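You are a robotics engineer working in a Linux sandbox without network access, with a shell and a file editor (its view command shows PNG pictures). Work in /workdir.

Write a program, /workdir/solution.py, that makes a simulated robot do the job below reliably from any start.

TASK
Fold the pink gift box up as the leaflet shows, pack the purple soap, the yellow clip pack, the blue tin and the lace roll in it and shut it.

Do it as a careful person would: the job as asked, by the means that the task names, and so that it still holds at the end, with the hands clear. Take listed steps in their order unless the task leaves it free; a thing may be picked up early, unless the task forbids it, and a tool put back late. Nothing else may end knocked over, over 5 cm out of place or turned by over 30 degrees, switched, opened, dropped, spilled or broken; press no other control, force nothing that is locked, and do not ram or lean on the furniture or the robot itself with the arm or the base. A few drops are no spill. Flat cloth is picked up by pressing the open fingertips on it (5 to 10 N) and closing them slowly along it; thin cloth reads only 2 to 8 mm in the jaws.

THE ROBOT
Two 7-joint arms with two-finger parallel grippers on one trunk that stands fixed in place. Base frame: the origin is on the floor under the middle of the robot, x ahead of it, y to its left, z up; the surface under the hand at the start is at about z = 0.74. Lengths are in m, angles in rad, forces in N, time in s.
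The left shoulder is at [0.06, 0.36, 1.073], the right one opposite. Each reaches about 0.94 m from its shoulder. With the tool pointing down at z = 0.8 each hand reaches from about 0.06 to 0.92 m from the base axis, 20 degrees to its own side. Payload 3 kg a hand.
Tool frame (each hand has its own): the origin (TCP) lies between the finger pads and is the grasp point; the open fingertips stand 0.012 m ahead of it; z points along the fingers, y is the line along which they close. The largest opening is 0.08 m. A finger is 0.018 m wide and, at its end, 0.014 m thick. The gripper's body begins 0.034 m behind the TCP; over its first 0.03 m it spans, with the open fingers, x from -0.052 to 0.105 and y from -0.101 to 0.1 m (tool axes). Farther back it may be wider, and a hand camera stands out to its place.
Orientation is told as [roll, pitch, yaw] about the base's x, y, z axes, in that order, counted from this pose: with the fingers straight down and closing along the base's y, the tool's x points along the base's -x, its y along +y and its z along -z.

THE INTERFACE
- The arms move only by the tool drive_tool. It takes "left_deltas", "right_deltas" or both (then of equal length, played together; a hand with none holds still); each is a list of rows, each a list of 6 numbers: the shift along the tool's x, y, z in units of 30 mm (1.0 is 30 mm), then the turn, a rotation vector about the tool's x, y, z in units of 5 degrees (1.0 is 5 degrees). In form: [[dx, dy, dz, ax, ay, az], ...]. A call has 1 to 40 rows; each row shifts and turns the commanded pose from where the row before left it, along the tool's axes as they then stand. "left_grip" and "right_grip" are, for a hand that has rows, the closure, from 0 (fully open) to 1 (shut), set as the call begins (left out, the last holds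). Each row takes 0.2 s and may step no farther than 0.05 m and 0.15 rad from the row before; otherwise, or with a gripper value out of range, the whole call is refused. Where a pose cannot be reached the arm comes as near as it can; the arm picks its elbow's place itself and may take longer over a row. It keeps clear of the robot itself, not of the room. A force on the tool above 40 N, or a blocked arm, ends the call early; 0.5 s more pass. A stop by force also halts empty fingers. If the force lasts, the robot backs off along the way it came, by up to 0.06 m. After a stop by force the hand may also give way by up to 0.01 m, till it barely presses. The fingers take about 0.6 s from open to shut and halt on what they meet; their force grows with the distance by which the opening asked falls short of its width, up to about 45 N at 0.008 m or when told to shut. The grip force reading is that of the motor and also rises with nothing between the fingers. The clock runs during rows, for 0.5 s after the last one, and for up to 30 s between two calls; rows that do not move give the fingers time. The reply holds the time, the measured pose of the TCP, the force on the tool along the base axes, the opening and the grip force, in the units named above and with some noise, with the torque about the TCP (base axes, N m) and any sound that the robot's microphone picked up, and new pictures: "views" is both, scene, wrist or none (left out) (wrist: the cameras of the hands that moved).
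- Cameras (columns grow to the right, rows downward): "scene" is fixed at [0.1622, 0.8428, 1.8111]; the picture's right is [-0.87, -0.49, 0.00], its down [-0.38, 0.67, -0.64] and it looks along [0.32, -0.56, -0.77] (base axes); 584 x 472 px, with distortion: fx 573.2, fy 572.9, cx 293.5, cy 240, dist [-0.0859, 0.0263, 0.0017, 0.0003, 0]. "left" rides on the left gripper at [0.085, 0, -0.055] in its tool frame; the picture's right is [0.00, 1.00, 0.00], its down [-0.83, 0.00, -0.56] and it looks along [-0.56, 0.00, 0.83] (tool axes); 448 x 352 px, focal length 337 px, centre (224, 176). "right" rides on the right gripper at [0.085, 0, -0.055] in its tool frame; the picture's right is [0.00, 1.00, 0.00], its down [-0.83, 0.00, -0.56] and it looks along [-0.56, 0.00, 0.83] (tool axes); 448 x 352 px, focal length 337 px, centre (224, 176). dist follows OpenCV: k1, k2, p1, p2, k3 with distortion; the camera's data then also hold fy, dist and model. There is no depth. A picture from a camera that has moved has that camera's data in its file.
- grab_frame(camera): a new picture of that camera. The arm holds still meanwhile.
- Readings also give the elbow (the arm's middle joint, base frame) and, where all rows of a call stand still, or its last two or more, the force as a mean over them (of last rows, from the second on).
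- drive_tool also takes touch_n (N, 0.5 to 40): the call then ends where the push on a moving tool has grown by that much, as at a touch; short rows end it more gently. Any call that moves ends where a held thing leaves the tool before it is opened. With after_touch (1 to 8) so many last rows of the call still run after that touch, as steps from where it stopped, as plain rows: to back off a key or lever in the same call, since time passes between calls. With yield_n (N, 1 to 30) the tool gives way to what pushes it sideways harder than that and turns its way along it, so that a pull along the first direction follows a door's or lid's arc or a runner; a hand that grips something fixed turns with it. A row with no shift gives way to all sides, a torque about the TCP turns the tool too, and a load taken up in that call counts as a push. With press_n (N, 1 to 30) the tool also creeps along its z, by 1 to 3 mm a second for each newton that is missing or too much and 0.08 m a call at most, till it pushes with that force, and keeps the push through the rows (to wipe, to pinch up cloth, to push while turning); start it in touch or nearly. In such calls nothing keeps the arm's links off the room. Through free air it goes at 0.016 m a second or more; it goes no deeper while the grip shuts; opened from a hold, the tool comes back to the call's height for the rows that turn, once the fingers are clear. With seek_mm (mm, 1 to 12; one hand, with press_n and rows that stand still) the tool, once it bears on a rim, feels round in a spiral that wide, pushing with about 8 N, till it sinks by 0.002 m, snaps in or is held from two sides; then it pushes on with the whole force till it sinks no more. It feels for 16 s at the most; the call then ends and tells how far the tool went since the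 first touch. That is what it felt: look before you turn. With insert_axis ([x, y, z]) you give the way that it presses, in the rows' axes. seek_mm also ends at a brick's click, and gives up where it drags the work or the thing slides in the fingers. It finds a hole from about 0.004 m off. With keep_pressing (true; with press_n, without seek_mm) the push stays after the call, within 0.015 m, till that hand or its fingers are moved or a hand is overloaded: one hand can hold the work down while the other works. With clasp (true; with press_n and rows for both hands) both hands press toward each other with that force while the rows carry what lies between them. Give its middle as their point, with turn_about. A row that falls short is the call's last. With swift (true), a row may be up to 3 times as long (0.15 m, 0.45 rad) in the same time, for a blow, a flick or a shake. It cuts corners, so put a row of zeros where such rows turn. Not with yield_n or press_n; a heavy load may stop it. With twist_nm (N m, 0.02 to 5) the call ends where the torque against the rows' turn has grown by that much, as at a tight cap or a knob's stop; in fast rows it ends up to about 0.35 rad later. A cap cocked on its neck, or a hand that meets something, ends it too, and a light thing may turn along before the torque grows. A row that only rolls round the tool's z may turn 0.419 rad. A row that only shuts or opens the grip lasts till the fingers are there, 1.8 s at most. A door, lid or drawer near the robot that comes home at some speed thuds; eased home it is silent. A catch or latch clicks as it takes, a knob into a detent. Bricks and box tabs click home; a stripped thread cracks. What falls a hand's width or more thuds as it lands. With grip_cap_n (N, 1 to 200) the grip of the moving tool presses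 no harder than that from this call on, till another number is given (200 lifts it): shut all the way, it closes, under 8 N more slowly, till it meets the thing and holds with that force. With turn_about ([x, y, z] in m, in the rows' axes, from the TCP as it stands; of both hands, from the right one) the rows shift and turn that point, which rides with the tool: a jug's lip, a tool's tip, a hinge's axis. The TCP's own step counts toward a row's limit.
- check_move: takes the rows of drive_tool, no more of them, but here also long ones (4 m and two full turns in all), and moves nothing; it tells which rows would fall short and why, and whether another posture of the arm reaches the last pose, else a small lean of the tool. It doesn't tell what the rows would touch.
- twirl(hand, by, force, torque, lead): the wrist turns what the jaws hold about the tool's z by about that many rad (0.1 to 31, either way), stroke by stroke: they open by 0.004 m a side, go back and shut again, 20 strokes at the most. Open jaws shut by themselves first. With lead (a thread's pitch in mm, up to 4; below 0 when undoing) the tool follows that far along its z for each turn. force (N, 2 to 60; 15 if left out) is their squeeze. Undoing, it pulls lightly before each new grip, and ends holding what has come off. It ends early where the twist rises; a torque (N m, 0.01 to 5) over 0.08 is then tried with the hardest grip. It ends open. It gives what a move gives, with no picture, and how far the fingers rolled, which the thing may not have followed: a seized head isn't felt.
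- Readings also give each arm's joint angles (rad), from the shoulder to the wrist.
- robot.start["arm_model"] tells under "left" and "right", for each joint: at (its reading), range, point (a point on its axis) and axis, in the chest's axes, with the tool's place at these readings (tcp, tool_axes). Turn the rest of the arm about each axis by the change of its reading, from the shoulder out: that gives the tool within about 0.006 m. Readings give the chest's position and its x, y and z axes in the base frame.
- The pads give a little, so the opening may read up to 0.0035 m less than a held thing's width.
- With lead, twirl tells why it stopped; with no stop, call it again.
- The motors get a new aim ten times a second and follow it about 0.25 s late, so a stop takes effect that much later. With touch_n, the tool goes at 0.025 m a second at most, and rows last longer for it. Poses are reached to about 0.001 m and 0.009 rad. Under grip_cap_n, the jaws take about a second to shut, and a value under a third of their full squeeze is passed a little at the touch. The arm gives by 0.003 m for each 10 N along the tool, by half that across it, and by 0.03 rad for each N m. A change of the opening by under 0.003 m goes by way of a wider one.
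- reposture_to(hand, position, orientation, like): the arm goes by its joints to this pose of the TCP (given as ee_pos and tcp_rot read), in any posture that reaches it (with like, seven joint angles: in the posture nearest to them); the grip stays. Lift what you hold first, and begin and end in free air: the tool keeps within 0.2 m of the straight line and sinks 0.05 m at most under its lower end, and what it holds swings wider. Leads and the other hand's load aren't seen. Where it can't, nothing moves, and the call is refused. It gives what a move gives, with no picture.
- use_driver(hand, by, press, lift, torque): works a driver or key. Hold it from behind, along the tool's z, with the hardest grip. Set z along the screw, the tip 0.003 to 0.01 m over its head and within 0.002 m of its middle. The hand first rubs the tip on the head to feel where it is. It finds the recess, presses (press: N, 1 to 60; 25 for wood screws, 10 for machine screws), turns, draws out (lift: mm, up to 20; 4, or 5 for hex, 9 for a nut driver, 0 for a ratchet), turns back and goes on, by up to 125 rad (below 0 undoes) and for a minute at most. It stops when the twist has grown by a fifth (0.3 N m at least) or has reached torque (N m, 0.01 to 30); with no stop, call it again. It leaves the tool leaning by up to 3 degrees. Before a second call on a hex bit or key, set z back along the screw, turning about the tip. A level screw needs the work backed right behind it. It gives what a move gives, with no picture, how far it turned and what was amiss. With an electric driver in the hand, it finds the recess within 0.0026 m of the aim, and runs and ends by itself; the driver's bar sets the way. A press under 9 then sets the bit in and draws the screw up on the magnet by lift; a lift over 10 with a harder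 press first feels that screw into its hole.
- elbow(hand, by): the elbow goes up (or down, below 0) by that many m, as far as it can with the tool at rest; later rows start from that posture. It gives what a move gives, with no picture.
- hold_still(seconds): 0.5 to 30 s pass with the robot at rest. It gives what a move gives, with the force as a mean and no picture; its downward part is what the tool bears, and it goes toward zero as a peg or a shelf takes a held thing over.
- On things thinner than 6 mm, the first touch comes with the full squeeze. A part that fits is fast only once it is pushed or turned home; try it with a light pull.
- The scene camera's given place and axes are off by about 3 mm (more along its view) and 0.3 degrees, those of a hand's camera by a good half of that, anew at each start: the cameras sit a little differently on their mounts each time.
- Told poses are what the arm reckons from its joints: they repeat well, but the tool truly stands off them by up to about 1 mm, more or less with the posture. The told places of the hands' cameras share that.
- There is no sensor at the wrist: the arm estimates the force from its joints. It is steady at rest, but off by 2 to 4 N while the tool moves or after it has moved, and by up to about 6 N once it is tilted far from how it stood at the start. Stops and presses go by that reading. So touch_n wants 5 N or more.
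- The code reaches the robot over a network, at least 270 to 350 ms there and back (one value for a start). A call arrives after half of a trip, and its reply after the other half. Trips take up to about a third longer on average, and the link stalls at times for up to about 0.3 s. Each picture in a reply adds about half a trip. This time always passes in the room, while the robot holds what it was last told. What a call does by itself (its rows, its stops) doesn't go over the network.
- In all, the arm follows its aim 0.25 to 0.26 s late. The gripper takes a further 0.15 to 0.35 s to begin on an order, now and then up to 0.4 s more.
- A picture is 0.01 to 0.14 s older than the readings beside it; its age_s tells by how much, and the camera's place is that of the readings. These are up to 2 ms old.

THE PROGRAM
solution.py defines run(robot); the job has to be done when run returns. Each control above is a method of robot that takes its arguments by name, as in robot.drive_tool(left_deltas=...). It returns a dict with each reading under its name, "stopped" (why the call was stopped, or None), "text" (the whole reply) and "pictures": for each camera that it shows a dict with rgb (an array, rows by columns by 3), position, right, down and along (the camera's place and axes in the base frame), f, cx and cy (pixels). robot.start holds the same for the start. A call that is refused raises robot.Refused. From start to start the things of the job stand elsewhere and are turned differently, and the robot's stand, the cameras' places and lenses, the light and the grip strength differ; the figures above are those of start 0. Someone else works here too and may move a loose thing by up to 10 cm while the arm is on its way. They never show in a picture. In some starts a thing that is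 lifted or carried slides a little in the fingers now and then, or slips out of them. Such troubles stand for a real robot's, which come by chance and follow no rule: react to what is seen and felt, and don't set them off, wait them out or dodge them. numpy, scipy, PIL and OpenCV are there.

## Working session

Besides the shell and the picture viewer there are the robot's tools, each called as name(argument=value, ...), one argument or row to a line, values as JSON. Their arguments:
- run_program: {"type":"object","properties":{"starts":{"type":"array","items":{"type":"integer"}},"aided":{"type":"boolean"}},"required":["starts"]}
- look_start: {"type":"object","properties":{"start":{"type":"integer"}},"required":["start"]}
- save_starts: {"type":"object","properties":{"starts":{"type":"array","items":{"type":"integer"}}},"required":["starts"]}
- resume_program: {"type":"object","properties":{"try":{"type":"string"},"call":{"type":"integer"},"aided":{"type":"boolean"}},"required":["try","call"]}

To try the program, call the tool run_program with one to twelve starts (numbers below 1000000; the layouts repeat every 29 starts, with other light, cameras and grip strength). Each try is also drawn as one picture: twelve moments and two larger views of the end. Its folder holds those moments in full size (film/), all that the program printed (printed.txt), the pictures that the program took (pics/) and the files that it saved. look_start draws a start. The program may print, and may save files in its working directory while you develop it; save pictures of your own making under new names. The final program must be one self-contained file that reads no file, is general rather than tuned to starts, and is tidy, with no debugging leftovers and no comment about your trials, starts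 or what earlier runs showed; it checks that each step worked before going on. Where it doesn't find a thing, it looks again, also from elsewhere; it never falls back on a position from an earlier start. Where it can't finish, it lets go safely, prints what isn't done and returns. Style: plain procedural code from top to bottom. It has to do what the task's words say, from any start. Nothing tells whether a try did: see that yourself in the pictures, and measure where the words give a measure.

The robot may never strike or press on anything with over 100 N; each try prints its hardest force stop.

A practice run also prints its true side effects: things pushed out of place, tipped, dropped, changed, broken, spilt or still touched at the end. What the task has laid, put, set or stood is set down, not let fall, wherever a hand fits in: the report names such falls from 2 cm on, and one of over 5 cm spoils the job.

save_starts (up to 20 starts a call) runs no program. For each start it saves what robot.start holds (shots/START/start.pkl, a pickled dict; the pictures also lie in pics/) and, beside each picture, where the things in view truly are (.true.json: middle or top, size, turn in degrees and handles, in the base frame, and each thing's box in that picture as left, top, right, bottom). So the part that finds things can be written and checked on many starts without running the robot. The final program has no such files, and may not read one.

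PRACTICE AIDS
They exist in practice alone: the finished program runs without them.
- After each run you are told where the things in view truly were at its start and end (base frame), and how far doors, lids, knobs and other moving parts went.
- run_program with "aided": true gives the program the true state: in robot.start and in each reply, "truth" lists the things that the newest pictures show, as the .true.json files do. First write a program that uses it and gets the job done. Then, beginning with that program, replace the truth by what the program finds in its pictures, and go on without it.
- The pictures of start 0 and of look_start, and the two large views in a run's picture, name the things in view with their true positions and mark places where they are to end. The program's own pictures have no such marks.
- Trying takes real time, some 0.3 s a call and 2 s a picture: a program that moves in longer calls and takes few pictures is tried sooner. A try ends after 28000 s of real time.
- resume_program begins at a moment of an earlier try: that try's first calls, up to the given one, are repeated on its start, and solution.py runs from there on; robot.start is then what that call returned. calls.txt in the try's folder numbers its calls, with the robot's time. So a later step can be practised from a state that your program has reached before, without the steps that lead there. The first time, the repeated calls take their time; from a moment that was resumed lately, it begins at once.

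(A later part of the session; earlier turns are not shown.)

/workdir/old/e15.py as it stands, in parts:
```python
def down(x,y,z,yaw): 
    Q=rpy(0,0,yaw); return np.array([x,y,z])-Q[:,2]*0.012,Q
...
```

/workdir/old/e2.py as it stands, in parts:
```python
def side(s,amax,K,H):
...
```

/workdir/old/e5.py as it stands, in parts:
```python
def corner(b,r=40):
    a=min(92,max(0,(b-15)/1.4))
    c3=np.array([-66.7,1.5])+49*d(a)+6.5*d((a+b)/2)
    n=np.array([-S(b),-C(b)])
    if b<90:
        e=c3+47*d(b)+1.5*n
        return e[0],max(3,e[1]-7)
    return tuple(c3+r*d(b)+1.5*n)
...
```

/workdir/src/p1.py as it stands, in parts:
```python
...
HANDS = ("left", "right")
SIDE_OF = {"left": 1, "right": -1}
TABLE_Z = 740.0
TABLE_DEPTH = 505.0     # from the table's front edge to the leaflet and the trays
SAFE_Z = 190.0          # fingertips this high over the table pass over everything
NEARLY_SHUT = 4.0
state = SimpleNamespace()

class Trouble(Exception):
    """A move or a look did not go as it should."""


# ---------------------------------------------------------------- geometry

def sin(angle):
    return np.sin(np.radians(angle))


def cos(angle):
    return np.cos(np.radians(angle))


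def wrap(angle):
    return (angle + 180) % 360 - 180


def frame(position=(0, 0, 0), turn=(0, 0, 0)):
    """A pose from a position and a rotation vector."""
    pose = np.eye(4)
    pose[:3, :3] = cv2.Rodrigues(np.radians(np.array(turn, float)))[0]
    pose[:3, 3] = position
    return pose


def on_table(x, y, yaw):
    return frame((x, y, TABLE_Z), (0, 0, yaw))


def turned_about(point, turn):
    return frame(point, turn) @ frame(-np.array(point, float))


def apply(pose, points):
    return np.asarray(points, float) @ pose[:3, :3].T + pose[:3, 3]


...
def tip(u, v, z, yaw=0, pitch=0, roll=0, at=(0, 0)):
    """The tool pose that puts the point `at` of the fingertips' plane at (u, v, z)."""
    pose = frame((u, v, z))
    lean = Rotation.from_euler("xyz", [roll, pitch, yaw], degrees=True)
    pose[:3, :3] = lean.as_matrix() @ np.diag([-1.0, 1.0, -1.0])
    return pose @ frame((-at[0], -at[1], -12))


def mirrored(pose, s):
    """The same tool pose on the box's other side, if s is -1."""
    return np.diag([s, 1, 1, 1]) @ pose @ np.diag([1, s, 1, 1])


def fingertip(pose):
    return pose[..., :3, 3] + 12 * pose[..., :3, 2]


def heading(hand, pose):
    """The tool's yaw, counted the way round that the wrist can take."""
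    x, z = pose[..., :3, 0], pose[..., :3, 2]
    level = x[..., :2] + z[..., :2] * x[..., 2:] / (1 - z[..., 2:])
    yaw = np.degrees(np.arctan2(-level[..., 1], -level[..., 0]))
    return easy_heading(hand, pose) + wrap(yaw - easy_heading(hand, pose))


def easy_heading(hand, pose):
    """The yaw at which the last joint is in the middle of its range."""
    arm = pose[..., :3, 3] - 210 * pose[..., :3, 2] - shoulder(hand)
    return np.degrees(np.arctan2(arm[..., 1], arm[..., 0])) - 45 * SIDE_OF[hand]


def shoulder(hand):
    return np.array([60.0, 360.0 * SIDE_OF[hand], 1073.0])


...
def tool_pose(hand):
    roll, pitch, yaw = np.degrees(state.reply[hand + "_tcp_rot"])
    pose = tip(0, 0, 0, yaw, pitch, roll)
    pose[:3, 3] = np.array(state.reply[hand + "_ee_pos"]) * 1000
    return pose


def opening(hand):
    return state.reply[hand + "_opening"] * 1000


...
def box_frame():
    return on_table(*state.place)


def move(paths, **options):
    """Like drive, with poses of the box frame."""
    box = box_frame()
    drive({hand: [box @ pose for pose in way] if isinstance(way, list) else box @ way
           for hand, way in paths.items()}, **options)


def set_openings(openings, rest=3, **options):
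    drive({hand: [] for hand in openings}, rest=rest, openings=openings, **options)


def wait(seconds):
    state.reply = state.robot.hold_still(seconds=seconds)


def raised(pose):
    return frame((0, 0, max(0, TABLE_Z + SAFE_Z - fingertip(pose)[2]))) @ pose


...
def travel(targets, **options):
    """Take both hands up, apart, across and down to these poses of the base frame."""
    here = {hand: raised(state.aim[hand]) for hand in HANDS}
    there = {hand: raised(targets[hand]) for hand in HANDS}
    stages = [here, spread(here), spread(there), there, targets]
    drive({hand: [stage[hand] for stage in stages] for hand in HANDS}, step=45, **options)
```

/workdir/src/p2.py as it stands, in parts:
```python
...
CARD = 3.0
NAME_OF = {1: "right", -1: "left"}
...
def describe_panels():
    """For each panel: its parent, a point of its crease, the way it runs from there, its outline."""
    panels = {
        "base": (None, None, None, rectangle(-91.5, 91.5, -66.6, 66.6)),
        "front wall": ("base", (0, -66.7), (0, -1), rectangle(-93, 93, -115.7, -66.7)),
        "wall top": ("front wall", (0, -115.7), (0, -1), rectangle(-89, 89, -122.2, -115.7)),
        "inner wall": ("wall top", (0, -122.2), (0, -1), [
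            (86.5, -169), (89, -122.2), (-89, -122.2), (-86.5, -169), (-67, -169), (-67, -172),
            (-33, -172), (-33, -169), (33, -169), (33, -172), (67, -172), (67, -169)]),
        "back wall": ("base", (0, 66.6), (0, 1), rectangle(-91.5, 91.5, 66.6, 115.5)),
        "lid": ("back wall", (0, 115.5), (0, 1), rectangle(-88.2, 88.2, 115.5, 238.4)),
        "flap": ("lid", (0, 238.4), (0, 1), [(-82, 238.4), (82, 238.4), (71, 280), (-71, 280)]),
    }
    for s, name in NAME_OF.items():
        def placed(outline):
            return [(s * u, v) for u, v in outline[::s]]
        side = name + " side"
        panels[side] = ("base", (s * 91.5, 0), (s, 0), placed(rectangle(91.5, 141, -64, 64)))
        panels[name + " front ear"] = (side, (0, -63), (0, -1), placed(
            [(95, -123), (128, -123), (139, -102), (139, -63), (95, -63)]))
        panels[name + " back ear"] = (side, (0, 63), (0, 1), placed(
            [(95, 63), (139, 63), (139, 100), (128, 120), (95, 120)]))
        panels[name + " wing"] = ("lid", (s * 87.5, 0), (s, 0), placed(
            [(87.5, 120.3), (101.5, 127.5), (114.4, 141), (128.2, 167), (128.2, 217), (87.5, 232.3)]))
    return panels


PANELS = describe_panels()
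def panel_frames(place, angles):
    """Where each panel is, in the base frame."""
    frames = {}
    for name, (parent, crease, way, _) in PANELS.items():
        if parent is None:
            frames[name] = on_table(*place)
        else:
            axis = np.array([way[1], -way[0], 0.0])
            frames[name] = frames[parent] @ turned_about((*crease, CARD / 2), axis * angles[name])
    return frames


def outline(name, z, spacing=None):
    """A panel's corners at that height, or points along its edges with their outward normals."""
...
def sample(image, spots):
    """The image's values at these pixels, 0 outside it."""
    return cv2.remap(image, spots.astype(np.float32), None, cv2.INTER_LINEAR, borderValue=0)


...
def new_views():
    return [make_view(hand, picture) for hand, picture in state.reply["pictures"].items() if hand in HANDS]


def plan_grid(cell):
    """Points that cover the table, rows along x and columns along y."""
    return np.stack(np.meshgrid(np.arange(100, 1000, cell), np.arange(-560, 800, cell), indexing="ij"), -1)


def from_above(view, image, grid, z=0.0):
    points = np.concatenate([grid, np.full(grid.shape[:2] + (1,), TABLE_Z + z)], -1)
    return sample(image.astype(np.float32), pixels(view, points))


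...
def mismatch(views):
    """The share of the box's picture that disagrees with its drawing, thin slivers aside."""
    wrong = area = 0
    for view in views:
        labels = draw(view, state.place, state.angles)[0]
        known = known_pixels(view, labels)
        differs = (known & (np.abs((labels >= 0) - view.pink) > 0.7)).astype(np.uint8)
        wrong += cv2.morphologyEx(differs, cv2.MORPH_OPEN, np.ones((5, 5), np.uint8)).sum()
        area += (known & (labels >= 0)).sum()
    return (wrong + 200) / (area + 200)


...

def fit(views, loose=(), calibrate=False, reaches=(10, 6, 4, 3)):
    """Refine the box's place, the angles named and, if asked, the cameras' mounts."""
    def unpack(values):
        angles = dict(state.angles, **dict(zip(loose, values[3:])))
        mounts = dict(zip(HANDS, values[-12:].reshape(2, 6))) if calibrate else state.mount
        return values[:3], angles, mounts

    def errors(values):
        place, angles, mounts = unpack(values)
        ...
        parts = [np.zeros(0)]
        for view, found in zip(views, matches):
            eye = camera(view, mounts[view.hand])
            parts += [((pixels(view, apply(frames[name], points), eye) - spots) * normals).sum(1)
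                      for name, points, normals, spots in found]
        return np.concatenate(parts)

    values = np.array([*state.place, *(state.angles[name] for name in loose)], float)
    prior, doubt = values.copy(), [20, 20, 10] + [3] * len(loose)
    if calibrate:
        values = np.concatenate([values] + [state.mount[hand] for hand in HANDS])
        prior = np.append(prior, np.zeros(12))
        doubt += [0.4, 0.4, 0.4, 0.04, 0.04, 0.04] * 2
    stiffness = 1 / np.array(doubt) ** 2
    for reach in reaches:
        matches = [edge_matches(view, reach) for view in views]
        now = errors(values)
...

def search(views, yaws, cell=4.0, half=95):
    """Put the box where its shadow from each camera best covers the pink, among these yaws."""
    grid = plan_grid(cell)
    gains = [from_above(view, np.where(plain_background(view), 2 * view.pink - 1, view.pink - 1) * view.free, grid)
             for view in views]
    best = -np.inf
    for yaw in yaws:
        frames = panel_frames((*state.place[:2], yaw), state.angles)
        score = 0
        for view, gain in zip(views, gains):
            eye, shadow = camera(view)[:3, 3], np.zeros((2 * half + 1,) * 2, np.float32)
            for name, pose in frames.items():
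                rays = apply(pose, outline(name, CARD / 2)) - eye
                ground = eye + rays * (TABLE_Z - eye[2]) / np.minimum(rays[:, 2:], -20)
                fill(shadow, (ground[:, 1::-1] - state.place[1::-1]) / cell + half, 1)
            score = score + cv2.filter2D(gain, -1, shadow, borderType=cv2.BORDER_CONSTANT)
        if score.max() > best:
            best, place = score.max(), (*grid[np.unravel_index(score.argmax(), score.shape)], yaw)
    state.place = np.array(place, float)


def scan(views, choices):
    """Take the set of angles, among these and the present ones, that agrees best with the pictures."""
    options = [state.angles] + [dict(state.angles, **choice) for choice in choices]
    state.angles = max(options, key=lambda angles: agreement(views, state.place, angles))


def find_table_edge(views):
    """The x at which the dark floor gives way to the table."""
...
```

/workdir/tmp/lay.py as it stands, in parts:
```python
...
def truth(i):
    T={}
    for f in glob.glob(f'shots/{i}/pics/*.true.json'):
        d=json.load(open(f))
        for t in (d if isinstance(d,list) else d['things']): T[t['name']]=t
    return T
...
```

```bash
cd /workdir; cut -c1-135 runs/032_start2/printed.txt | sed 's/LBE.*RS=[0-9]*//; s/| r .*//; s/box .* 0 FW/FW/' | paste - - | cut -c1-150; echo; cut -c1-135 runs/031_start2/printed.txt | sed 's/LBE.*RS=[0-9]*//; s/| r .*//; s/box .* 0 FW/FW/' | head -22; python3 - <<'E'
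import numpy as np
exec(open('/workdir/lib0.py').read()); exec(open('/workdir/old/e5.py').read())
for b in (20,45,60,85,90,110,135,140,180): print(b,np.round(corner(b),1))
E
```

```text
     FW=90 IW=108  WT=70	taken
 t=273.7 | l [-51.4 -63.1  73.1] F[ 0.4  0.2 -2.6] o40.0 	     FW=90 IW=108  WT=70
 t=275.8 | l [-39.7 -63.   56.2] F[-1.  -0.  -0.4] o0.0 	     FW=90 IW=108  WT=70
 t=278.1 | l [-39.6 -63.1  53.9] F[-1.8 -3.4  6.4] o0.0 	     FW=90 IW=107  WT=70
 t=280.2 | l [-39.6 -62.7  53.8] F[-1.7 -4.5 13.7] o0.0 	     FW=90 IW=107  WT=70
 t=282.2 | l [-39.7 -62.   53.8] F[-3.5 -6.2 15.8] o0.0 	     FW=90 IW=108  WT=69
 t=284.3 | l [-39.6 -61.8  53.7] F[-2.9 -3.6 18.7] o0.0 	     FW=90 IW=108  WT=69
 t=286.4 | l [-39.6 -61.7  53.6] F[-4.8 -7.1 23.5] o0.0 	     FW=90 IW=108  WT=69
 t=288.6 | l [-39.6 -61.5  53.6] F[-4.1 -8.2 31.2] o0.0 	     FW=91 IW=108  WT=70
taken	 t=290.4 | l [-39.4 -63.1  97.7] F[-1.2  1.9 -3. ] o0.0 
     FW=90 IW=107  WT=70	 t=292.6 | l [-39.6 -62.9  97.9] F[-0.8  0.1 -3.2] o0.0 
     FW=90 IW=107  WT=70	 t=297.7 | l [-199.7    1.2  147.5] F[ 0.3  1.5 -1.7] o0.0 
     FW=90 IW=107  WT=70	 t=301.7 | l [-199.2    1.4  147.7] F[-0.7  2.3 -1.2] o0.0 
     FW=90 IW=107  WT=70	 t=305.6 | l [-199.     1.7  147.8] F[-0.5  0.8 -0.4] o0.0 
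     FW=90 IW=107  WT=70	     FW=90 IW=107  WT=70

     FW=85 IW=31  WT=25
 t=231.2 | l [-52.4 -94.3  62.1] F[ 0.1 -0.1  1.4] o46.6 
     FW=55 IW=40  WT=64
 t=233.4 | l [-52.4 -89.4  58.8] F[-2.5  1.5  5. ] o46.6 
     FW=59 IW=40  WT=67
 t=235.5 | l [-52.3 -88.2  52.5] F[ 0.  -1.4  4.6] o46.6 
     FW=58 IW=40  WT=76
 t=237.5 | l [-52.4 -88.4  52. ] F[2.3 0.  6.7] o46.6 
     FW=58 IW=40  WT=76
 t=239.6 | l [-52.5 -88.2  51.6] F[1.6 0.1 8.6] o46.4 
     FW=58 IW=40  WT=76
 t=241.8 | l [-52.6 -87.7  51.3] F[-2.4 -1.3 14.6] o46.3 
     FW=58 IW=40  WT=76
 t=243.8 | l [-52.6 -87.3  51. ] F[-0.9 -1.3 19.6] o46.1 
     FW=59 IW=40  WT=76
     FW=60 IW=40  WT=76
 t=253.2 | l [-52.1 -89.5  55.8] F[ 1.4  0.9 -0.5] o46.4 
     FW=58 IW=36  WT=77
 t=255.7 | l [-52.8 -58.7  58.8] F[ 0.6 -1.  -0.4] o46.3 
     FW=84 IW=29  WT=64
 t=258.2 | l [-52.7 -58.1  36.9] F[-0.8  1.4  3.8] o46.4 
     FW=87 IW=35  WT=88
20 [-166.6   13.5]
45 [-152.    48.1]
60 [-137.5   65.2]
85 [-106.3   84.7]
90 [-99.3  87.1]
110 [-73.   91.5]
135 [-40.9  85.8]
140 [-34.9  83.3]
180 [-20.3  56.5]
```

```bash
cd /workdir; python3 - <<'E'
s=open('src/p1.py').read()
s=s.replace('''def on_table(x, y, yaw):
    return frame((x, y, TABLE_Z), (0, 0, yaw))
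''','''def on_table(place):
    """The frame of a thing that lies at (x, y, yaw); also for an array of such places."""
    x, y, yaw = np.moveaxis(np.asarray(place, float), -1, 0)
    c, s, zero = cos(yaw), sin(yaw), 0 * yaw
    rows = [[c, -s, zero, x], [s, c, zero, y], [zero, zero, zero + 1, zero + TABLE_Z], [zero, zero, zero, zero + 1]]
    return np.moveaxis(np.array(rows), (0, 1), (-2, -1))
''')
s=s.replace("return on_table(*state.place)","return on_table(state.place)")
s=s.replace('''class Trouble(Exception):
    """A move or a look did not go as it should."""
''','''class Trouble(Exception):
    """A move or a look did not go as it should; the step may be tried again."""


class Unfinished(Exception):
    """A step has failed for good."""
''')
s=s.replace('''def raised(pose):''','''def let_go():
    """Open what pinches and draw both hands back out of the work."""
    for _ in range(3):
        try:
            set_openings({hand: max(opening(hand), 24) for hand in HANDS})
            low = [hand for hand in HANDS if fingertip(state.aim[hand])[2] < TABLE_Z + SAFE_Z - 5]
            if low:
                backed = {hand: state.aim[hand] @ frame((0, 0, -45)) for hand in low}
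                drive({hand: [pose, raised(pose)] for hand, pose in backed.items()}, step=15)
            return
        except Trouble as trouble:
            print("while letting go:", trouble)


def raised(pose):''')
open('src/p1.py','w').write(s)
s=open('src/p2.py').read()
s=s.replace("on_table(*place)","on_table(place)")
s=s.replace("return (wrong + 200) / (area + 200)","return wrong / (area + 3000)")
s=s.replace("def fit(views, loose=(), calibrate=False, reaches=(10, 6, 4, 3)):","def fit(views, loose=(), calibrate=False, reaches=(10, 6, 4, 3), give=20.0):")
s=s.replace("values.copy(), [20, 20, 10] + [3] * len(loose)","values.copy(), [give, give, give / 2] + [3] * len(loose)")
s+='''

def colour_masks(view):
    """Which pixels show each coloured good, and which the wooden board."""
    red, green, blue = np.moveaxis(view.rgb, 2, 0) + 4
    a, b = np.log(red / green), np.log(blue / green)
    return {"purple soap": (a > 0.05) & (b > 0.3) & (b > a + 0.08),
            "yellow clip pack": (b < -1.0) & (a < 0.4),
            "blue tin": (a < -0.2) & (b > 0.25),
            "board": (b < -0.25) & (b >= -1.0) & (a > 0.08)}


def map_obstacles(views):
    """Note how far each spot of the table is from the board and the goods; False if none is seen."""
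    grid = plan_grid(MAP_CELL)
    taken = np.zeros(grid.shape[:2], np.uint8)
    for view in views:
        coloured = np.any(list(colour_masks(view).values()), 0) & (view.rgb.max(2) > 45) & (view.free > 0)
        taken |= from_above(view, coloured, grid, 10) > 0.5
    taken &= (grid[..., 0] > state.edge) & (grid[..., 0] < state.edge + TABLE_DEPTH + 10)
    taken = cv2.morphologyEx(taken, cv2.MORPH_OPEN, np.ones((3, 3), np.uint8))
    parts = cv2.findContours(taken, cv2.RETR_EXTERNAL, cv2.CHAIN_APPROX_SIMPLE)[0]
    for part in parts:
        cv2.fillConvexPoly(taken, cv2.convexHull(part), 1)
    if taken.sum() * MAP_CELL ** 2 < 20000:
        return False
    state.board = grid[taken > 0].mean(0)
    state.room = MAP_CELL * (cv2.distanceTransform(1 - taken, cv2.DIST_L2, 5)
                             - cv2.distanceTransform(taken, cv2.DIST_L2, 5))
    return True
'''
s=s.replace('''def plan_grid(cell):
    """Points that cover the table, rows along x and columns along y."""
    return np.stack(np.meshgrid(np.arange(100, 1000, cell), np.arange(-560, 800, cell), indexing="ij"), -1)
''','''MAP_CORNER, MAP_CELL = (100, -560), 4.0


def plan_grid(cell):
    """Points that cover the table, rows along x and columns along y."""
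    xs, ys = np.arange(MAP_CORNER[0], 1000, cell), np.arange(MAP_CORNER[1], 800, cell)
    return np.stack(np.meshgrid(xs, ys, indexing="ij"), -1)
''')
s=s.replace("def search(views, yaws, cell=4.0, half=95):","def search(views, yaws, half=95):").replace("    grid = plan_grid(cell)\n    gains","    grid = plan_grid(MAP_CELL)\n    gains").replace("/ cell + half","/ MAP_CELL + half")
open('src/p2.py','w').write(s)
E
cat > src/p3.py <<'E'


# ---------------------------------------------------------------- looking

def footprint():
    """Points round the outside of the box as it is folded now, in the box frame."""
    frames = panel_frames((0, 0, 0), state.angles)
    corners = np.vstack([apply(pose, outline(name, CARD / 2))[:, :2] for name, pose in frames.items()])
    hull = cv2.convexHull(corners.astype(np.float32))[:, 0]
    return np.vstack([np.linspace(a, b, int(np.linalg.norm(b - a) / 30) + 1, endpoint=False)
                      for a, b in zip(hull, np.roll(hull, -1, 0))])


def box_middle():
    rim = footprint()
    return apply(box_frame(), (*(rim.min(0) + rim.max(0)) / 2, 0))[:2]


def photograph(poses):
    travel(poses, rest=2, pictures=True, openings={hand: 80 for hand in HANDS})
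    return new_views()


def facing_poses(x, y, height=220):
    """Both hands over the table, their cameras looking at (x, y) from either side."""
    x = np.clip(x, 400, 620)
    return {hand: tip(x, y + s * 170, TABLE_Z + height, -90 * s) for hand, s in SIDE_OF.items()}


def locate(views, choices=()):
    """Find the box and the angles of its creased panels in these pictures; False if they don't fit."""
    fit(views, reaches=(10, 6))
    if mismatch(views) > 0.015:
        search(views, state.place[2] + np.arange(-24, 25, 4))
        fit(views, reaches=(10, 6))
    scan(views, choices)
    fit(views, state.creased)
    if mismatch(views) > 0.025:
        search(views, state.place[2] + np.arange(-180, 180, 6))
        fit(views, reaches=(10, 6))
        for name in state.creased:
            scan(views, [{name: angle} for angle in range(0, 121, 12)])
        fit(views, state.creased)
    return mismatch(views) < 0.04


def look(choices=()):
    """Measure the box from above with both hands' cameras."""
    for height in (220, 300, 380, 240):
        middle = box_middle()
        found = locate(photograph(facing_poses(*middle, height)), choices)
        if found and np.linalg.norm(box_middle() - middle) < 50:
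            return
    raise Unfinished("the box could not be made out")


def survey():
    """Find the table's edge, the board and the flat box, and learn how the cameras sit."""
    for x, y in ((540, 0), (480, -60), (600, 60), (540, 0)):
        views = photograph({"left": tip(x, 480 + y, 1140, -90), "right": tip(x, -300 + y / 2, 1090, 90, 12)})
        state.edge = find_table_edge(views)
        search(views, range(-180, 180, 5))
        fit(views)
        if mismatch(views) > 0.05 or not map_obstacles(views):
            continue
        x, y = box_middle()
        views += photograph(facing_poses(x, y))
        views += photograph({hand: tip(np.clip(x - 60, 370, 540), y + s * 150, TABLE_Z + 250)
                             for hand, s in SIDE_OF.items()})
        fit(views, calibrate=True)
        if max(mismatch([view]) for view in views[2:]) < 0.02:
            return
        state.mount = {hand: np.zeros(6) for hand in HANDS}
    raise Unfinished("the flat box or the goods were not found")


# ---------------------------------------------------------------- where to work on the box

def go(paths, hold=0, feel=None, **options):
    """One move of a step: poses of the box frame for each hand, and the seconds to stay after it.

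    With feel, that hand ends the move on the table, and its later heights count from there.
    """
    paths = {hand: way if isinstance(way, list) else [way] for hand, way in paths.items()}
    return SimpleNamespace(paths=paths, hold=hold, feel=feel, options=options)


def excess(values):
    """By how much the greatest of each row of values is over 0."""
    return np.maximum(values, 0).max(-1)


def room_at(points):
    cells = (points[..., 1::-1] - MAP_CORNER[::-1]) / MAP_CELL
    return sample(state.room, np.clip(cells, 0, np.array(state.room.shape[::-1]) - 1))


def box_trouble(boxes):
    """How badly the box would lie in these frames: near the board or the leaflet, or off the table."""
    points = footprint() @ np.swapaxes(boxes[:, :2, :2], 1, 2) + boxes[:, None, :2, 3]
    return (2 * excess(20 - room_at(points)) + 2 * excess(points[..., 0] - state.edge - TABLE_DEPTH)
            + excess(200 - points[..., 0]) + np.maximum(0, state.edge + 60 - boxes[:, 0, 3]))


def hand_trouble(hand, poses):
    """How badly a hand would do in each row of poses: out of reach, or near what it must not touch."""
    axis, tips = poses[..., :3, 2], fingertip(poses)
    wrist = poses[..., :3, 3] - 210 * axis
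    arm = wrist - shoulder(hand)
    along = (arm * axis).sum(-1)
    reach = np.hypot(along, np.linalg.norm(arm - along[..., None] * axis, axis=-1) - 88)
    twist = np.abs(heading(hand, poses) - easy_heading(hand, poses))
    ends = np.array([(0, 103, -34), (0, -103, -34), (107, 0, -52), (0, 0, 12)], float)
    ends = ends @ np.swapaxes(poses[..., :3, :3], -1, -2) + poses[..., None, :3, 3]
    beyond = (ends[..., 0] - 0.3 * (ends[..., 2] - TABLE_Z)).max(-1) - state.edge - TABLE_DEPTH
    height = tips[..., 2] - TABLE_Z
    return (excess(reach - 675) + 0.02 * reach.max(-1) - 12 + excess(300 - reach) + excess(300 - wrist[..., 0])
            + 2 * excess(twist - 140) + 2 * excess(beyond) + 2 * excess((40 - room_at(tips)) * (height < 35))
            + excess((state.edge + 18 - tips[..., 0]) * (height < 1)))


def step_trouble(moves, boxes):
    """How badly these moves would go with the box in each of these frames."""
    total, middles = 0, {}
    for hand in HANDS:
        poses = [way[k] for one in moves for way in [one.paths.get(hand)] if way
                 for k in {len(way) // 2, len(way) - 1}]
        if poses:
            total = total + hand_trouble(hand, boxes[:, None] @ np.array(poses))
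            middles[hand] = boxes[:, 1, :3] @ np.mean([pose[:3, 3] - 100 * pose[:3, 2] for pose in poses], 0)
    if len(middles) == 2:
        total = total + np.maximum(0, middles["right"] - middles["left"] - 15)
    return total


def best_way(ways):
    """The way of doing a step that suits the box's place best, and how badly it would go."""
    troubles = [step_trouble(moves, box_frame()[None])[0] for moves in ways]
    return ways[int(np.argmin(troubles))], min(troubles)


def best_place(steps):
    """The place that suits the first of these steps, and as far as can be the others too."""
    places = np.stack(np.meshgrid(state.edge + np.arange(60, 300, 12), np.arange(-40, 380, 20),
                                  np.arange(-130, -40, 10), indexing="ij"), -1).reshape(-1, 3)
    lying = box_trouble(on_table(places))
    places, lying = places[lying < lying.min() + 20], lying[lying < lying.min() + 20]
    boxes = on_table(places)
    troubles = [np.min([step_trouble(moves, boxes) for moves in ways], 0) for ways in steps]
    later = np.minimum(np.max(troubles, 0), 40) + 0.3 * np.minimum(np.mean(troubles, 0), 40)
    best = np.argmin(2 * (lying + troubles[0]) + later + 0.05 * np.abs(places[:, 2] + 90))
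    return places[best], lying[best] + troubles[0][best]


def side_grip(s, v, z, yaw=90, out=0):
    """The pose for pinching a raised side as it stands."""
    lean = turned_about((s * 91.5, 0, CARD / 2), (0, s * (90 - state.angles[NAME_OF[s] + " side"]), 0))
    return lean @ tip(s * (91.5 + out), v, z, yaw)


def carry_to(target):
    """Pinch a raised side, slide the box to an open spot, turn it there and slide it to the target."""
    rim = footprint()
    centre = (rim.min(0) + rim.max(0)) / 2
    start, end = (np.array([*apply(on_table(place), (*centre, 0))[:2], place[2]]) for place in (state.place, target))
    spots = [(x, y) for x in state.edge + np.arange(90, 340, 30) for y in np.arange(0, 460, 30)]
    routes, swing = [], wrap(end[2] - start[2])
    for turn in (swing, swing - 360 * np.sign(swing)):
        for spot in spots + [start[:2], end[:2]]:
            corners = [start, (*spot, start[2]), (*spot, start[2] + turn), (*end[:2], start[2] + turn)]
            routes.append(np.vstack([np.linspace(a, b, 12) for a, b in zip(corners, corners[1:])]))
    routes = np.array(routes)
    boxes = on_table(routes) @ frame((*-centre, 0))
    lying = box_trouble(boxes.reshape(-1, 4, 4)).reshape(boxes.shape[:2])
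    costs = 2 * lying.max(1) + lying.mean(1) + 0.02 * np.linalg.norm(np.diff(routes, axis=1), axis=2).sum(1)
    grips = [(hand, s, yaw) for hand in HANDS for s in NAME_OF if state.angles[NAME_OF[s] + " side"] > 55
             for yaw in ((90, 270) if state.angles["back wall"] < 15 else (90,))]
    if not grips:
        return
    costs = np.array([costs + 2 * hand_trouble(hand, boxes @ side_grip(s, 0, 28, yaw)) for hand, s, yaw in grips])
    which, route = np.unravel_index(costs.argmin(), costs.shape)
    hand, s, yaw = grips[which]
    grip = side_grip(s, 0, 28, yaw)
    perform([go({hand: side_grip(s, 0, 90, yaw)}, openings={hand: 40}), go({hand: grip}, step=20),
             go({hand: grip}, openings={hand: 0}, rest=4)], far=True)
    way = [box @ frame((0, 0, 1.5)) @ grip for box in boxes[route, [0, 11, *range(13, 24), 35]]]
    way = [pose for k, pose in enumerate(way) if k == 0 or not np.allclose(pose, way[k - 1])]
    try:
        drive({hand: way + [boxes[route, -1] @ grip]}, step=16, rest=1)
    finally:
        held = state.aim[hand] @ np.linalg.inv(grip)
        state.place = np.array([*held[:2, 3], np.degrees(np.arctan2(held[1, 0], held[0, 0]))])
    perform([go({hand: grip}, openings={hand: 30}, rest=2), go({hand: side_grip(s, 0, 80, yaw)}, step=20)], hover=False)


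def parked(hand, far=False):
    """A pose on the hand's own side of the box, out of the other hand's way."""
    s = SIDE_OF[hand]
    y = 100 + s * 440 if far else box_middle()[1] + s * 360
    return tip(450, np.clip(y, -340, 640), TABLE_Z + 260, -90 * s)


def perform(moves, hover=True, far=False):
    """Play a step's moves; after the first, which only hovers, see that the box is still in its place."""
    if hover:
        first, moves = moves[0], moves[1:]
        poses = {hand: box_frame() @ first.paths[hand][0] if hand in first.paths else parked(hand, far)
                 for hand in HANDS}
        travel(poses, rest=2, pictures=True, **first.options)
        views, place = [view for view in new_views() if view.hand in first.paths], state.place
        fit(views, reaches=(8, 4), give=0.5)
        shifted, state.place = np.linalg.norm((state.place - place) * (1, 1, 2)) > 4, place
        if shifted or mismatch(views) > 0.06:
            raise Trouble("the box is not where it was")
    level = {hand: 0.0 for hand in HANDS}
    for one in moves:
        move({hand: [frame((0, 0, level[hand])) @ pose for pose in way] for hand, way in one.paths.items()},
             **one.options)
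        if one.feel:
            level[one.feel] = np.clip(fingertip(tool_pose(one.feel))[2] - TABLE_Z, -1, 1.5) + 0.4
        if one.hold:
            wait(one.hold)


def make_room(steps):
    """Move the box if the first of these steps would go badly where it lies."""
    for _ in range(2):
        trouble = best_way(steps[0])[1] + box_trouble(box_frame()[None])[0]
        if trouble < 8 or max(state.angles["left side"], state.angles["right side"]) < 55:
            return
        place, least = best_place(steps)
        if least > trouble - 6:
            return
        carry_to(place)
        look()
E
cat > src/p4.py <<'E'


# ---------------------------------------------------------------- the folds

def both_ways(fold, *arguments):
    """A two-handed step with either hand as the worker."""
    return [fold(worker, holder, *arguments) for worker, holder in (HANDS, HANDS[::-1])]


def edge_lift(worker, finger, length, most, seconds):
    """Lift a flat panel by its edge and push it over to the angle `most`.

    finger(x, z) is the pose whose pushing face is x from the crease. A first stroke lifts the
    edge by friction, and a second one gets in under it.
    """
    arm = length - 9

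    def behind(angle):
        return finger(arm * cos(angle) + 1.5 * sin(angle), 1.5 + arm * sin(angle) - 1.5 * cos(angle))

    rising = [finger((length - 1.5) * cos(a), max(1.5, length * sin(a) - 11)) for a in range(15, 91, 5)]
    away = 34 if most < 140 else 12
    return [
        go({worker: finger(length + 12, 8)}),
        go({worker: finger(length + 7, -2.5)}, step=4, rest=1, feel=worker),
        go({worker: [finger(length + 7, 0), finger(length - 4, 0)]}, step=2, rest=2),
        go({worker: [finger((length - 4) * cos(a), 0.87 * (length - 4) * sin(a)) for a in range(4, 45, 4)]}, rest=12),
        go({worker: [finger(length + 2, length / 2), finger(length + 6, 1.5)]}, step=10),
        go({worker: rising + [behind(a) for a in [*range(95, most, 5), most]]}, hold=seconds),
        go({worker: [behind(a) for a in range(most - 10, 95, -10)]
            + [finger(12, arm + 2), finger(away, arm + 2), finger(away, 75)]})]


def press_and_lift(worker, holder, s, crease, v, length, most, seconds):
    """Crease a panel at the box's left or right while the other hand holds the card down."""
    def press(z):
        return mirrored(tip(-60, v, z), s)

    def finger(x, z):
        return mirrored(tip(crease + 9 + x, v, z, 180), s)

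    return [go({holder: press(75), worker: finger(length + 16, 75)}, openings={holder: NEARLY_SHUT, worker: NEARLY_SHUT}),
            go({holder: press(8)}), go({holder: press(-4)}, step=4, rest=1),
            *edge_lift(worker, finger, length, most, seconds), go({holder: press(75)})]


def side_ways(s):
    return [way for v in (0, -40, 40) for way in both_ways(press_and_lift, s, 91.5, v, 49.5, 137, 6)]


def wing_ways(s):
    """The wings get only a light crease: their spring against the sides is what keeps the lid shut."""
    return both_ways(press_and_lift, s, 87.5, 192, 40.7, 95, 1)


def fold_ear(worker, holder, s, e):
    """Pinch the tip of the back (e = 1) or front (e = -1) ear and swing it in about its crease."""
    arm = 47 if e > 0 else 49

    def ear(angle, z=27, out=0):
        pose = tip(91.5 + out - arm * sin(angle), e * (63 + arm * cos(angle)), z, 180 - e * (90 - angle))
        return mirrored(pose, s)

    def wall(z):
        return tip(-s * (91.5 + 0.176 * (z - 1.5)), -e * (40 + 0.2 * (z - 27)), z, 90, -22 * e, -10 * s)

    return [go({holder: wall(90), worker: ear(0, 90, 4)}, openings={holder: 40, worker: 40}),
            go({holder: wall(27), worker: ear(0, 27, 4)}, step=20),
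            go({holder: wall(27), worker: ear(0)}, openings={holder: 0, worker: 0}, rest=4),
            go({worker: [ear(a) for a in np.linspace(0, 152, 23)[1:]]}, hold=7),
            go({worker: [ear(a) for a in np.linspace(152, 90, 10)[1:]]}),
            go({holder: [], worker: []}, openings={holder: 32, worker: 32}, rest=3),
            go({holder: wall(90), worker: ear(90, 90)})]


def ear_ways(s, e):
    return both_ways(fold_ear, s, e)


def roll_front_wall(worker, holder, s):
    """Raise the front wall, roll its top and the inner wall over the ears and press the tabs home."""
    gap = 46

    def wall(z, out=0):
        return mirrored(tip(91.5 + out, 30, z, 90, 25), s)

    def finger(v, z, u=-52):
        return mirrored(tip(u, v, z, at=(0, gap / 2 + 14)), s)

    def astride(z, v=-63.5):
        return mirrored(tip(-52, v, z), s)

    def toward(angle):
        return np.array([-cos(angle), sin(angle)])

    def outside(angle):
        """Where the finger bears on the inner wall when that points this way."""
        front = min(92, max(0, (angle - 15) / 1.4))
        root = (-66.7, 1.5) + 49 * toward(front) + 6.5 * toward((front + angle) / 2) - 1.5 * toward(angle + 90)
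        v, z = root + (47 if angle < 90 else 40) * toward(angle)
        return finger(v, max(2, z - 7) if angle < 90 else z)

    def near_root(arm, angle):
        return finger(*((-66.7, 50.5) + arm * toward(angle) - 1.5 * toward(angle + 90)))

    return [
        go({holder: wall(90, 4), worker: finger(-185, 90, 15)}, openings={holder: 40, worker: gap}),
        go({holder: wall(30, 4), worker: finger(-180, 8, 15)}, step=20),
        go({holder: wall(30), worker: finger(-177, -2.5, 15)}, openings={holder: 0}, step=4, rest=3, feel=worker),
        go({worker: [finger(-177, 0, 15), finger(-165, 0, 15)]}, step=2, rest=2),
        go({worker: [finger(-122.2 - 43 * cos(a), 40 * sin(a), 15) for a in range(4, 69, 4)]}, rest=15),
        go({worker: [finger(-160, 40, 15), finger(-178, 30, 15), finger(-178, 2)]}, step=10),
        go({worker: [outside(a) for a in range(20, 141, 5)]}),
        go({worker: [near_root(arm, 135) for arm in (40, 30, 20, 15)] + [near_root(15, a) for a in range(140, 181, 5)]
            + [finger(-52, 49), finger(-52, 46)]}, step=4, hold=6),
        go({worker: [finger(-52, 56), finger(-20, 60), finger(-20, 38)]}, step=5),
        go({worker: astride(38, -54)}, openings={worker: 30}, step=3, rest=2),
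        go({worker: astride(14, -54)}, step=4),
        go({worker: astride(14, -60)}, openings={worker: 18}, step=2, rest=2),
        go({worker: astride(14)}, openings={worker: 0}, step=2, rest=4),
        go({worker: astride(14)}, openings={worker: 14}, rest=3),
        go({worker: [astride(8), astride(2)]}, step=2, rest=3),
        go({worker: astride(14), holder: []}, openings={worker: 30, holder: 34}, step=4, rest=1),
        go({worker: astride(80), holder: wall(90, 2)}, step=20)]


def front_wall_ways():
    return both_ways(roll_front_wall, 1) + both_ways(roll_front_wall, -1)


def fold_flap(worker, holder, s):
    """The flap is creased past square, so that it finds its way in behind the front wall by itself."""
    def press(z):
        return tip(0, 152, z, 90, -25, at=(9, 0))

    def finger(x, z):
        return tip(s * 45, 238.4 + 9 + x, z, 270)

    return [go({holder: press(80), worker: finger(58, 80)}, openings={holder: 60, worker: NEARLY_SHUT}),
            go({holder: press(8)}, step=20), go({holder: press(-5)}, step=4, rest=1),
            *edge_lift(worker, finger, 41.6, 170, 6), go({holder: press(80)})]


def flap_ways():
    return [fold_flap("left", "right", -1), fold_flap("right", "left", 1)]


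def raise_back_wall(worker, holder, s):
    """Pinch a wing and swing the lid, and the back wall with it, upright."""
    def wall(z):
        return mirrored(tip(-91.5, -30 - 0.7 * (z - 28), z, 90, -35), s)

    def wing(angle, z=22, out=0):
        pose = tip(87.5 + out, 187 + 0.53 * (z - 22), z, 270, -28)
        return mirrored(turned_about((0, 66.6, 1.5), (angle, 0, 0)) @ pose, s)

    return [go({holder: wall(80), worker: wing(0, 80, 12)}, openings={holder: 40, worker: 60}),
            go({holder: wall(28), worker: wing(0, 22, 12)}, step=20),
            go({holder: wall(28), worker: wing(0)}, openings={holder: 0, worker: 0}, rest=4),
            go({worker: [wing(a) for a in range(3, 91, 3)]}, hold=7),
            go({worker: [wing(a) for a in range(87, 47, -3)]}),
            go({worker: wing(48, 22, 12), holder: []}, openings={worker: 60, holder: 34}, rest=3),
            go({worker: wing(48, 80, 12), holder: wall(80)})]


def back_wall_ways():
    return [raise_back_wall("right", "left", 1), raise_back_wall("left", "right", -1)]


def crease(panel, ways, later, expected, good):
    """Fold a panel till it is seen to rest at an angle within `good`; `later` are the next steps' ways."""
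    if panel not in state.creased:
        state.creased.append(panel)
    for _ in range(5):
        try:
            make_room([ways] + later)
            perform(best_way(ways)[0])
            state.angles[panel] = expected
        except Trouble as trouble:
            print(f"{panel}: {trouble}")
            let_go()
        look([{panel: angle} for angle in range(0, 121, 8)])
        if good[0] <= state.angles[panel] <= good[1]:
            return
    raise Unfinished(f"the {panel} could not be folded")


def lock_front_wall(ways):
    """Roll the front wall till its tabs click into their slots and it is seen to stay."""
    parts = ("front wall", "wall top", "inner wall")
    state.creased += parts
    shapes = [(a, b, c) for a in (0, 25, 45, 65, 90) for b in (0, 35, 70) for c in (0, 35, 70, 100)]
    for _ in range(5):
        state.clicks = 0
        try:
            make_room([ways])
            perform(best_way(ways)[0])
            state.angles.update(zip(parts, (90, 80, 99)))
        except Trouble as trouble:
            print(f"front wall: {trouble}")
            let_go()
        look([dict(zip(parts, shape)) for shape in shapes])
        if state.clicks >= 2 and state.angles["front wall"] > 80:
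            return
    raise Unfinished("the front wall did not lock")


def fold_box():
    first = min(NAME_OF, key=lambda s: best_way(side_ways(s))[1])
    sides = {NAME_OF[s] + " side": side_ways(s) for s in (first, -first)}
    ears = {f"{NAME_OF[s]} {end} ear": ear_ways(s, e) for s in NAME_OF for end, e in (("front", -1), ("back", 1))}
    wings = {NAME_OF[s] + " wing": wing_ways(s) for s in NAME_OF}
    front, flap, back = front_wall_ways(), flap_ways(), back_wall_ways()
    for panel, ways in sides.items():
        crease(panel, ways, [*ears.values(), front], 81, (70, 100))
    for panel, ways in ears.items():
        crease(panel, ways, [*ears.values(), front], 88, (78, 105))
    lock_front_wall(front)
    for panel, ways in wings.items():
        crease(panel, ways, [*wings.values(), flap, back], 50, (38, 75))
    crease("flap", flap, [back], 98, (92, 115))
    state.creased.append("lid")
    crease("back wall", back, [], 41, (30, 70))
E
cat > src/p9.py <<'E'


def begin(robot):
    state.robot, state.reply = robot, robot.start
    state.aim = {hand: tool_pose(hand) for hand in HANDS}
    state.mount = {hand: np.zeros(6) for hand in HANDS}
    state.place = np.array([520.0, 170.0, 0.0])
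    state.angles = {name: 0.0 for name in PANELS}
    state.white, state.packed, state.creased, state.clicks = {}, {}, [], 0


def run(robot):
    begin(robot)
    try:
        survey()
        fold_box()
    except (Trouble, Unfinished) as trouble:
        print("Not done:", trouble)
        let_go()
E
cat > tmp/plan.py <<'E'
import sys,pickle,glob,time,json
exec(''.join(open(f'/workdir/src/{p}.py').read() for p in ('p1','p2','p3','p4')))
sys.path.insert(0,'/workdir/tmp'); from lay import truth
np.set_printoptions(precision=0,suppress=True,linewidth=200)
EDGE={0:300,1:300,2:300,3:250,4:250,5:400,6:250,7:400,8:250,9:350,10:300,11:300,12:250,13:350,14:300,15:350,16:300,17:350,18:300,19:250,20:250,21:350,22:400,23:350,24:350,25:300,26:300,27:300,28:250}
def setup(i):
    T=truth(i); b=T['pink gift box']; state.place=np.array([b['centre'][0]*1000,b['centre'][1]*1000,b['yaw']]); state.edge=EDGE[i]
    state.angles={n:0. for n in PANELS}
    g=[T[n] for n in ('purple soap','yellow clip pack','blue tin','lace roll') if n in T]
    if 'board of goods' in T: c=np.array(T['board of goods']['centre'][:2])*1000; y=T['board of goods']['yaw']
    else: c=np.mean([t['centre'][:2] for t in g],0)*1000; y=g[0]['yaw']
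    grid=plan_grid(MAP_CELL); q=(grid-c)@on_table((0,0,y))[:2,:2]; taken=((np.abs(q[...,0])<88)&(np.abs(q[...,1])<98)).astype(np.uint8)
    state.room=MAP_CELL*(cv2.distanceTransform(1-taken,cv2.DIST_L2,5)-cv2.distanceTransform(taken,cv2.DIST_L2,5)); state.board=c
log=[]
def perform(moves,**k): pass
def drive(*a,**k): pass
def look(*a): pass
_carry=carry_to
def carry_to(t):
    state.place=np.array(t,float); log.append(f'[{t[0]-state.edge:.0f},{t[1]:.0f},{t[2]:.0f}]')
def crease(panel,ways,later,expected,good):
    make_room([ways]+later); log.append(f"{''.join(w[0] for w in panel.split())}:{best_way(ways)[1]+box_trouble(box_frame()[None])[0]:.0f}"); state.angles[panel]=expected
def lock_front_wall(ways):
    crease('front wall',ways,[],90,0); state.angles.update({'wall top':80,'inner wall':99})
if __name__=='__main__':
  for i in range(29):
    setup(i); state.creased=[]; log=[]; t=time.time(); fold_box(); print(i,state.edge,' '.join(log),f'{time.time()-t:.0f}s')
E
export OMP_NUM_THREADS=1; python3 tmp/plan.py
```

```text
0 300 rs:-4 [216,180,-110] ls:-5 rfe:-2 rbe:-5 [204,60,-50] lfe:2 lbe:-2 fw:-1 [192,280,-130] rw:-1 lw:1 f:-1 bw:3 1s
1 300 ls:-4 rs:-2 [216,0,-60] rfe:-6 rbe:-5 lfe:-3 lbe:-6 fw:-2 [168,-20,-50] rw:-1 lw:-2 f:-2 bw:-3 0s
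2 300 rs:23 [216,20,-60] ls:-6 rfe:-5 rbe:-5 lfe:-3 lbe:-6 fw:-2 [168,-20,-50] rw:-1 lw:-2 f:-2 bw:-3 0s
3 250 ls:-4 rs:-2 [240,40,-50] rfe:-1 rbe:7 lfe:-3 lbe:-7 [240,80,-50] fw:-6 [192,40,-50] rw:-2 lw:-3 f:-2 [228,-40,-50] bw:-6 1s
4 250 ls:-4 rs:-4 rfe:-3 rbe:-2 lfe:7 lbe:-0 [240,80,-50] fw:-6 [192,40,-50] rw:-2 lw:-3 f:-2 [228,40,-50] bw:-6 0s
5 400 ls:-2 [216,120,-110] rs:-3 rfe:1 rbe:-2 lfe:2 lbe:-1 fw:1 [72,-20,-50] rw:-1 lw:-2 f:-2 bw:-6 0s
6 250 rs:-8 [240,40,-50] ls:-5 rfe:-1 rbe:7 lfe:-3 lbe:-7 [240,80,-50] fw:-6 [192,40,-50] rw:-2 lw:-3 f:-2 [228,-40,-50] bw:-6 1s
7 400 ls:7 [204,180,-110] rs:-3 rfe:1 rbe:-0 [216,140,-100] lfe:-1 lbe:7 [192,200,-50] fw:-2 [84,300,-130] rw:-1 lw:1 f:4 bw:6 1s
8 250 rs:4 [216,180,-100] ls:-7 rfe:-4 [228,240,-120] rbe:-3 [216,360,-130] lfe:44 [168,140,-70] lbe:-9 [240,160,-50] fw:-5 [216,320,-130] rw:-1 [60,140,-80] lw:-5 f:-4 [264,220,-130] bw:-5 1s
9 350 ls:25 rs:7 rfe:6 [216,100,-110] rbe:-4 lfe:-3 lbe:-3 fw:-1 rw:6 [156,240,-130] lw:1 f:-1 bw:-3 0s
10 300 rs:-6 ls:-4 rfe:-4 [216,60,-110] rbe:-6 lfe:0 lbe:-5 fw:1 rw:1 [192,280,-130] lw:1 f:-1 bw:3 0s
11 300 rs:-4 [216,20,-60] ls:-6 rfe:-5 rbe:-5 lfe:-3 lbe:-6 fw:-2 [168,-20,-50] rw:-1 lw:-2 f:-2 bw:-3 1s
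12 250 rs:-7 ls:-6 rfe:-6 [228,240,-120] rbe:-3 [216,80,-50] lfe:6 lbe:-8 [240,100,-50] fw:-6 [192,60,-50] rw:2 lw:-1 f:-2 [228,80,-50] bw:-5 1s
13 350 rs:-4 [216,120,-110] ls:-4 rfe:-1 rbe:-4 lfe:-2 lbe:-3 fw:-0 [120,40,-60] rw:-1 lw:-1 f:-1 bw:-2 0s
14 300 ls:-3 rs:-1 [216,240,-100] rfe:-1 [204,280,-110] rbe:-4 [216,240,-100] lfe:29 lbe:-4 [192,140,-50] fw:-6 [180,320,-130] rw:-1 lw:1 [168,100,-50] f:-1 bw:-2 1s
15 350 ls:28 [204,260,-100] rs:-4 rfe:0 [84,300,-130] rbe:-5 [216,220,-100] lfe:8 lbe:6 [192,160,-50] fw:-4 [120,340,-130] rw:-1 lw:1 [132,120,-50] f:-0 bw:4 1s
16 300 ls:2 [216,100,-110] rs:-6 rfe:-2 rbe:-6 lfe:-5 lbe:-5 fw:2 [168,20,-60] rw:-1 lw:-1 f:-1 bw:0 1s
17 350 ls:1 [216,100,-110] rs:-5 rfe:-1 rbe:-4 lfe:-3 lbe:-3 fw:-1 rw:6 [120,40,-60] lw:-1 f:-1 bw:-2 0s
18 300 rs:-3 [216,120,-110] ls:-6 rfe:-2 rbe:-6 lfe:-5 lbe:-5 fw:2 [192,280,-130] rw:-1 lw:1 f:-1 bw:3 1s
19 250 rs:-8 ls:8 rfe:-8 [240,40,-130] rbe:-7 [240,40,-50] lfe:-3 lbe:-7 [240,80,-50] fw:-6 [192,40,-50] rw:-2 lw:-3 f:-2 [228,40,-130] bw:-6 1s
20 250 ls:-3 rs:-0 [144,80,-70] rfe:-9 [240,200,-130] rbe:-5 [228,100,-60] lfe:26 lbe:4 [240,140,-50] fw:-6 [216,280,-130] rw:-2 [168,80,-50] lw:-3 f:-3 [228,100,-50] bw:-5 1s
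21 350 ls:-2 rs:-0 [204,20,-60] rfe:-4 rbe:-4 lfe:-1 lbe:-5 fw:-1 [120,-20,-50] rw:-1 lw:-2 f:-2 bw:-5 1s
22 400 ls:9 [216,100,-110] rs:-3 rfe:1 rbe:-3 lfe:-2 lbe:-2 fw:1 [72,40,-60] rw:-1 lw:-1 f:-1 bw:-4 1s
23 350 ls:-2 rs:-2 rfe:-1 rbe:-0 lfe:4 lbe:1 [192,60,-50] fw:-5 [120,-20,-50] rw:-1 lw:-2 f:-2 bw:-5 0s
24 350 rs:-2 ls:-0 [204,0,-60] rfe:-4 rbe:-4 lfe:-1 lbe:-5 fw:-1 [120,-20,-50] rw:-1 lw:-2 f:-2 bw:-5 1s
25 300 rs:2 [216,140,-110] ls:-5 rfe:-2 rbe:-6 lfe:-2 lbe:-4 fw:2 rw:1 [192,280,-130] lw:1 f:-1 bw:3 0s
26 300 ls:3 rs:5 [216,100,-110] rfe:-2 rbe:-6 lfe:-5 lbe:-5 fw:2 [192,280,-130] rw:-1 lw:1 f:-1 bw:3 0s
27 300 rs:-5 ls:-5 rfe:-2 [216,180,-110] rbe:-5 lfe:10 lbe:-4 fw:3 rw:1 [192,280,-130] lw:1 f:-1 bw:3 1s
28 250 rs:3 ls:3 rfe:6 [228,240,-120] rbe:-3 [228,100,-50] lfe:9 lbe:-7 fw:-5 [216,280,-130] rw:-2 [156,60,-50] lw:-4 f:-3 [228,100,-50] bw:-5 1s
```

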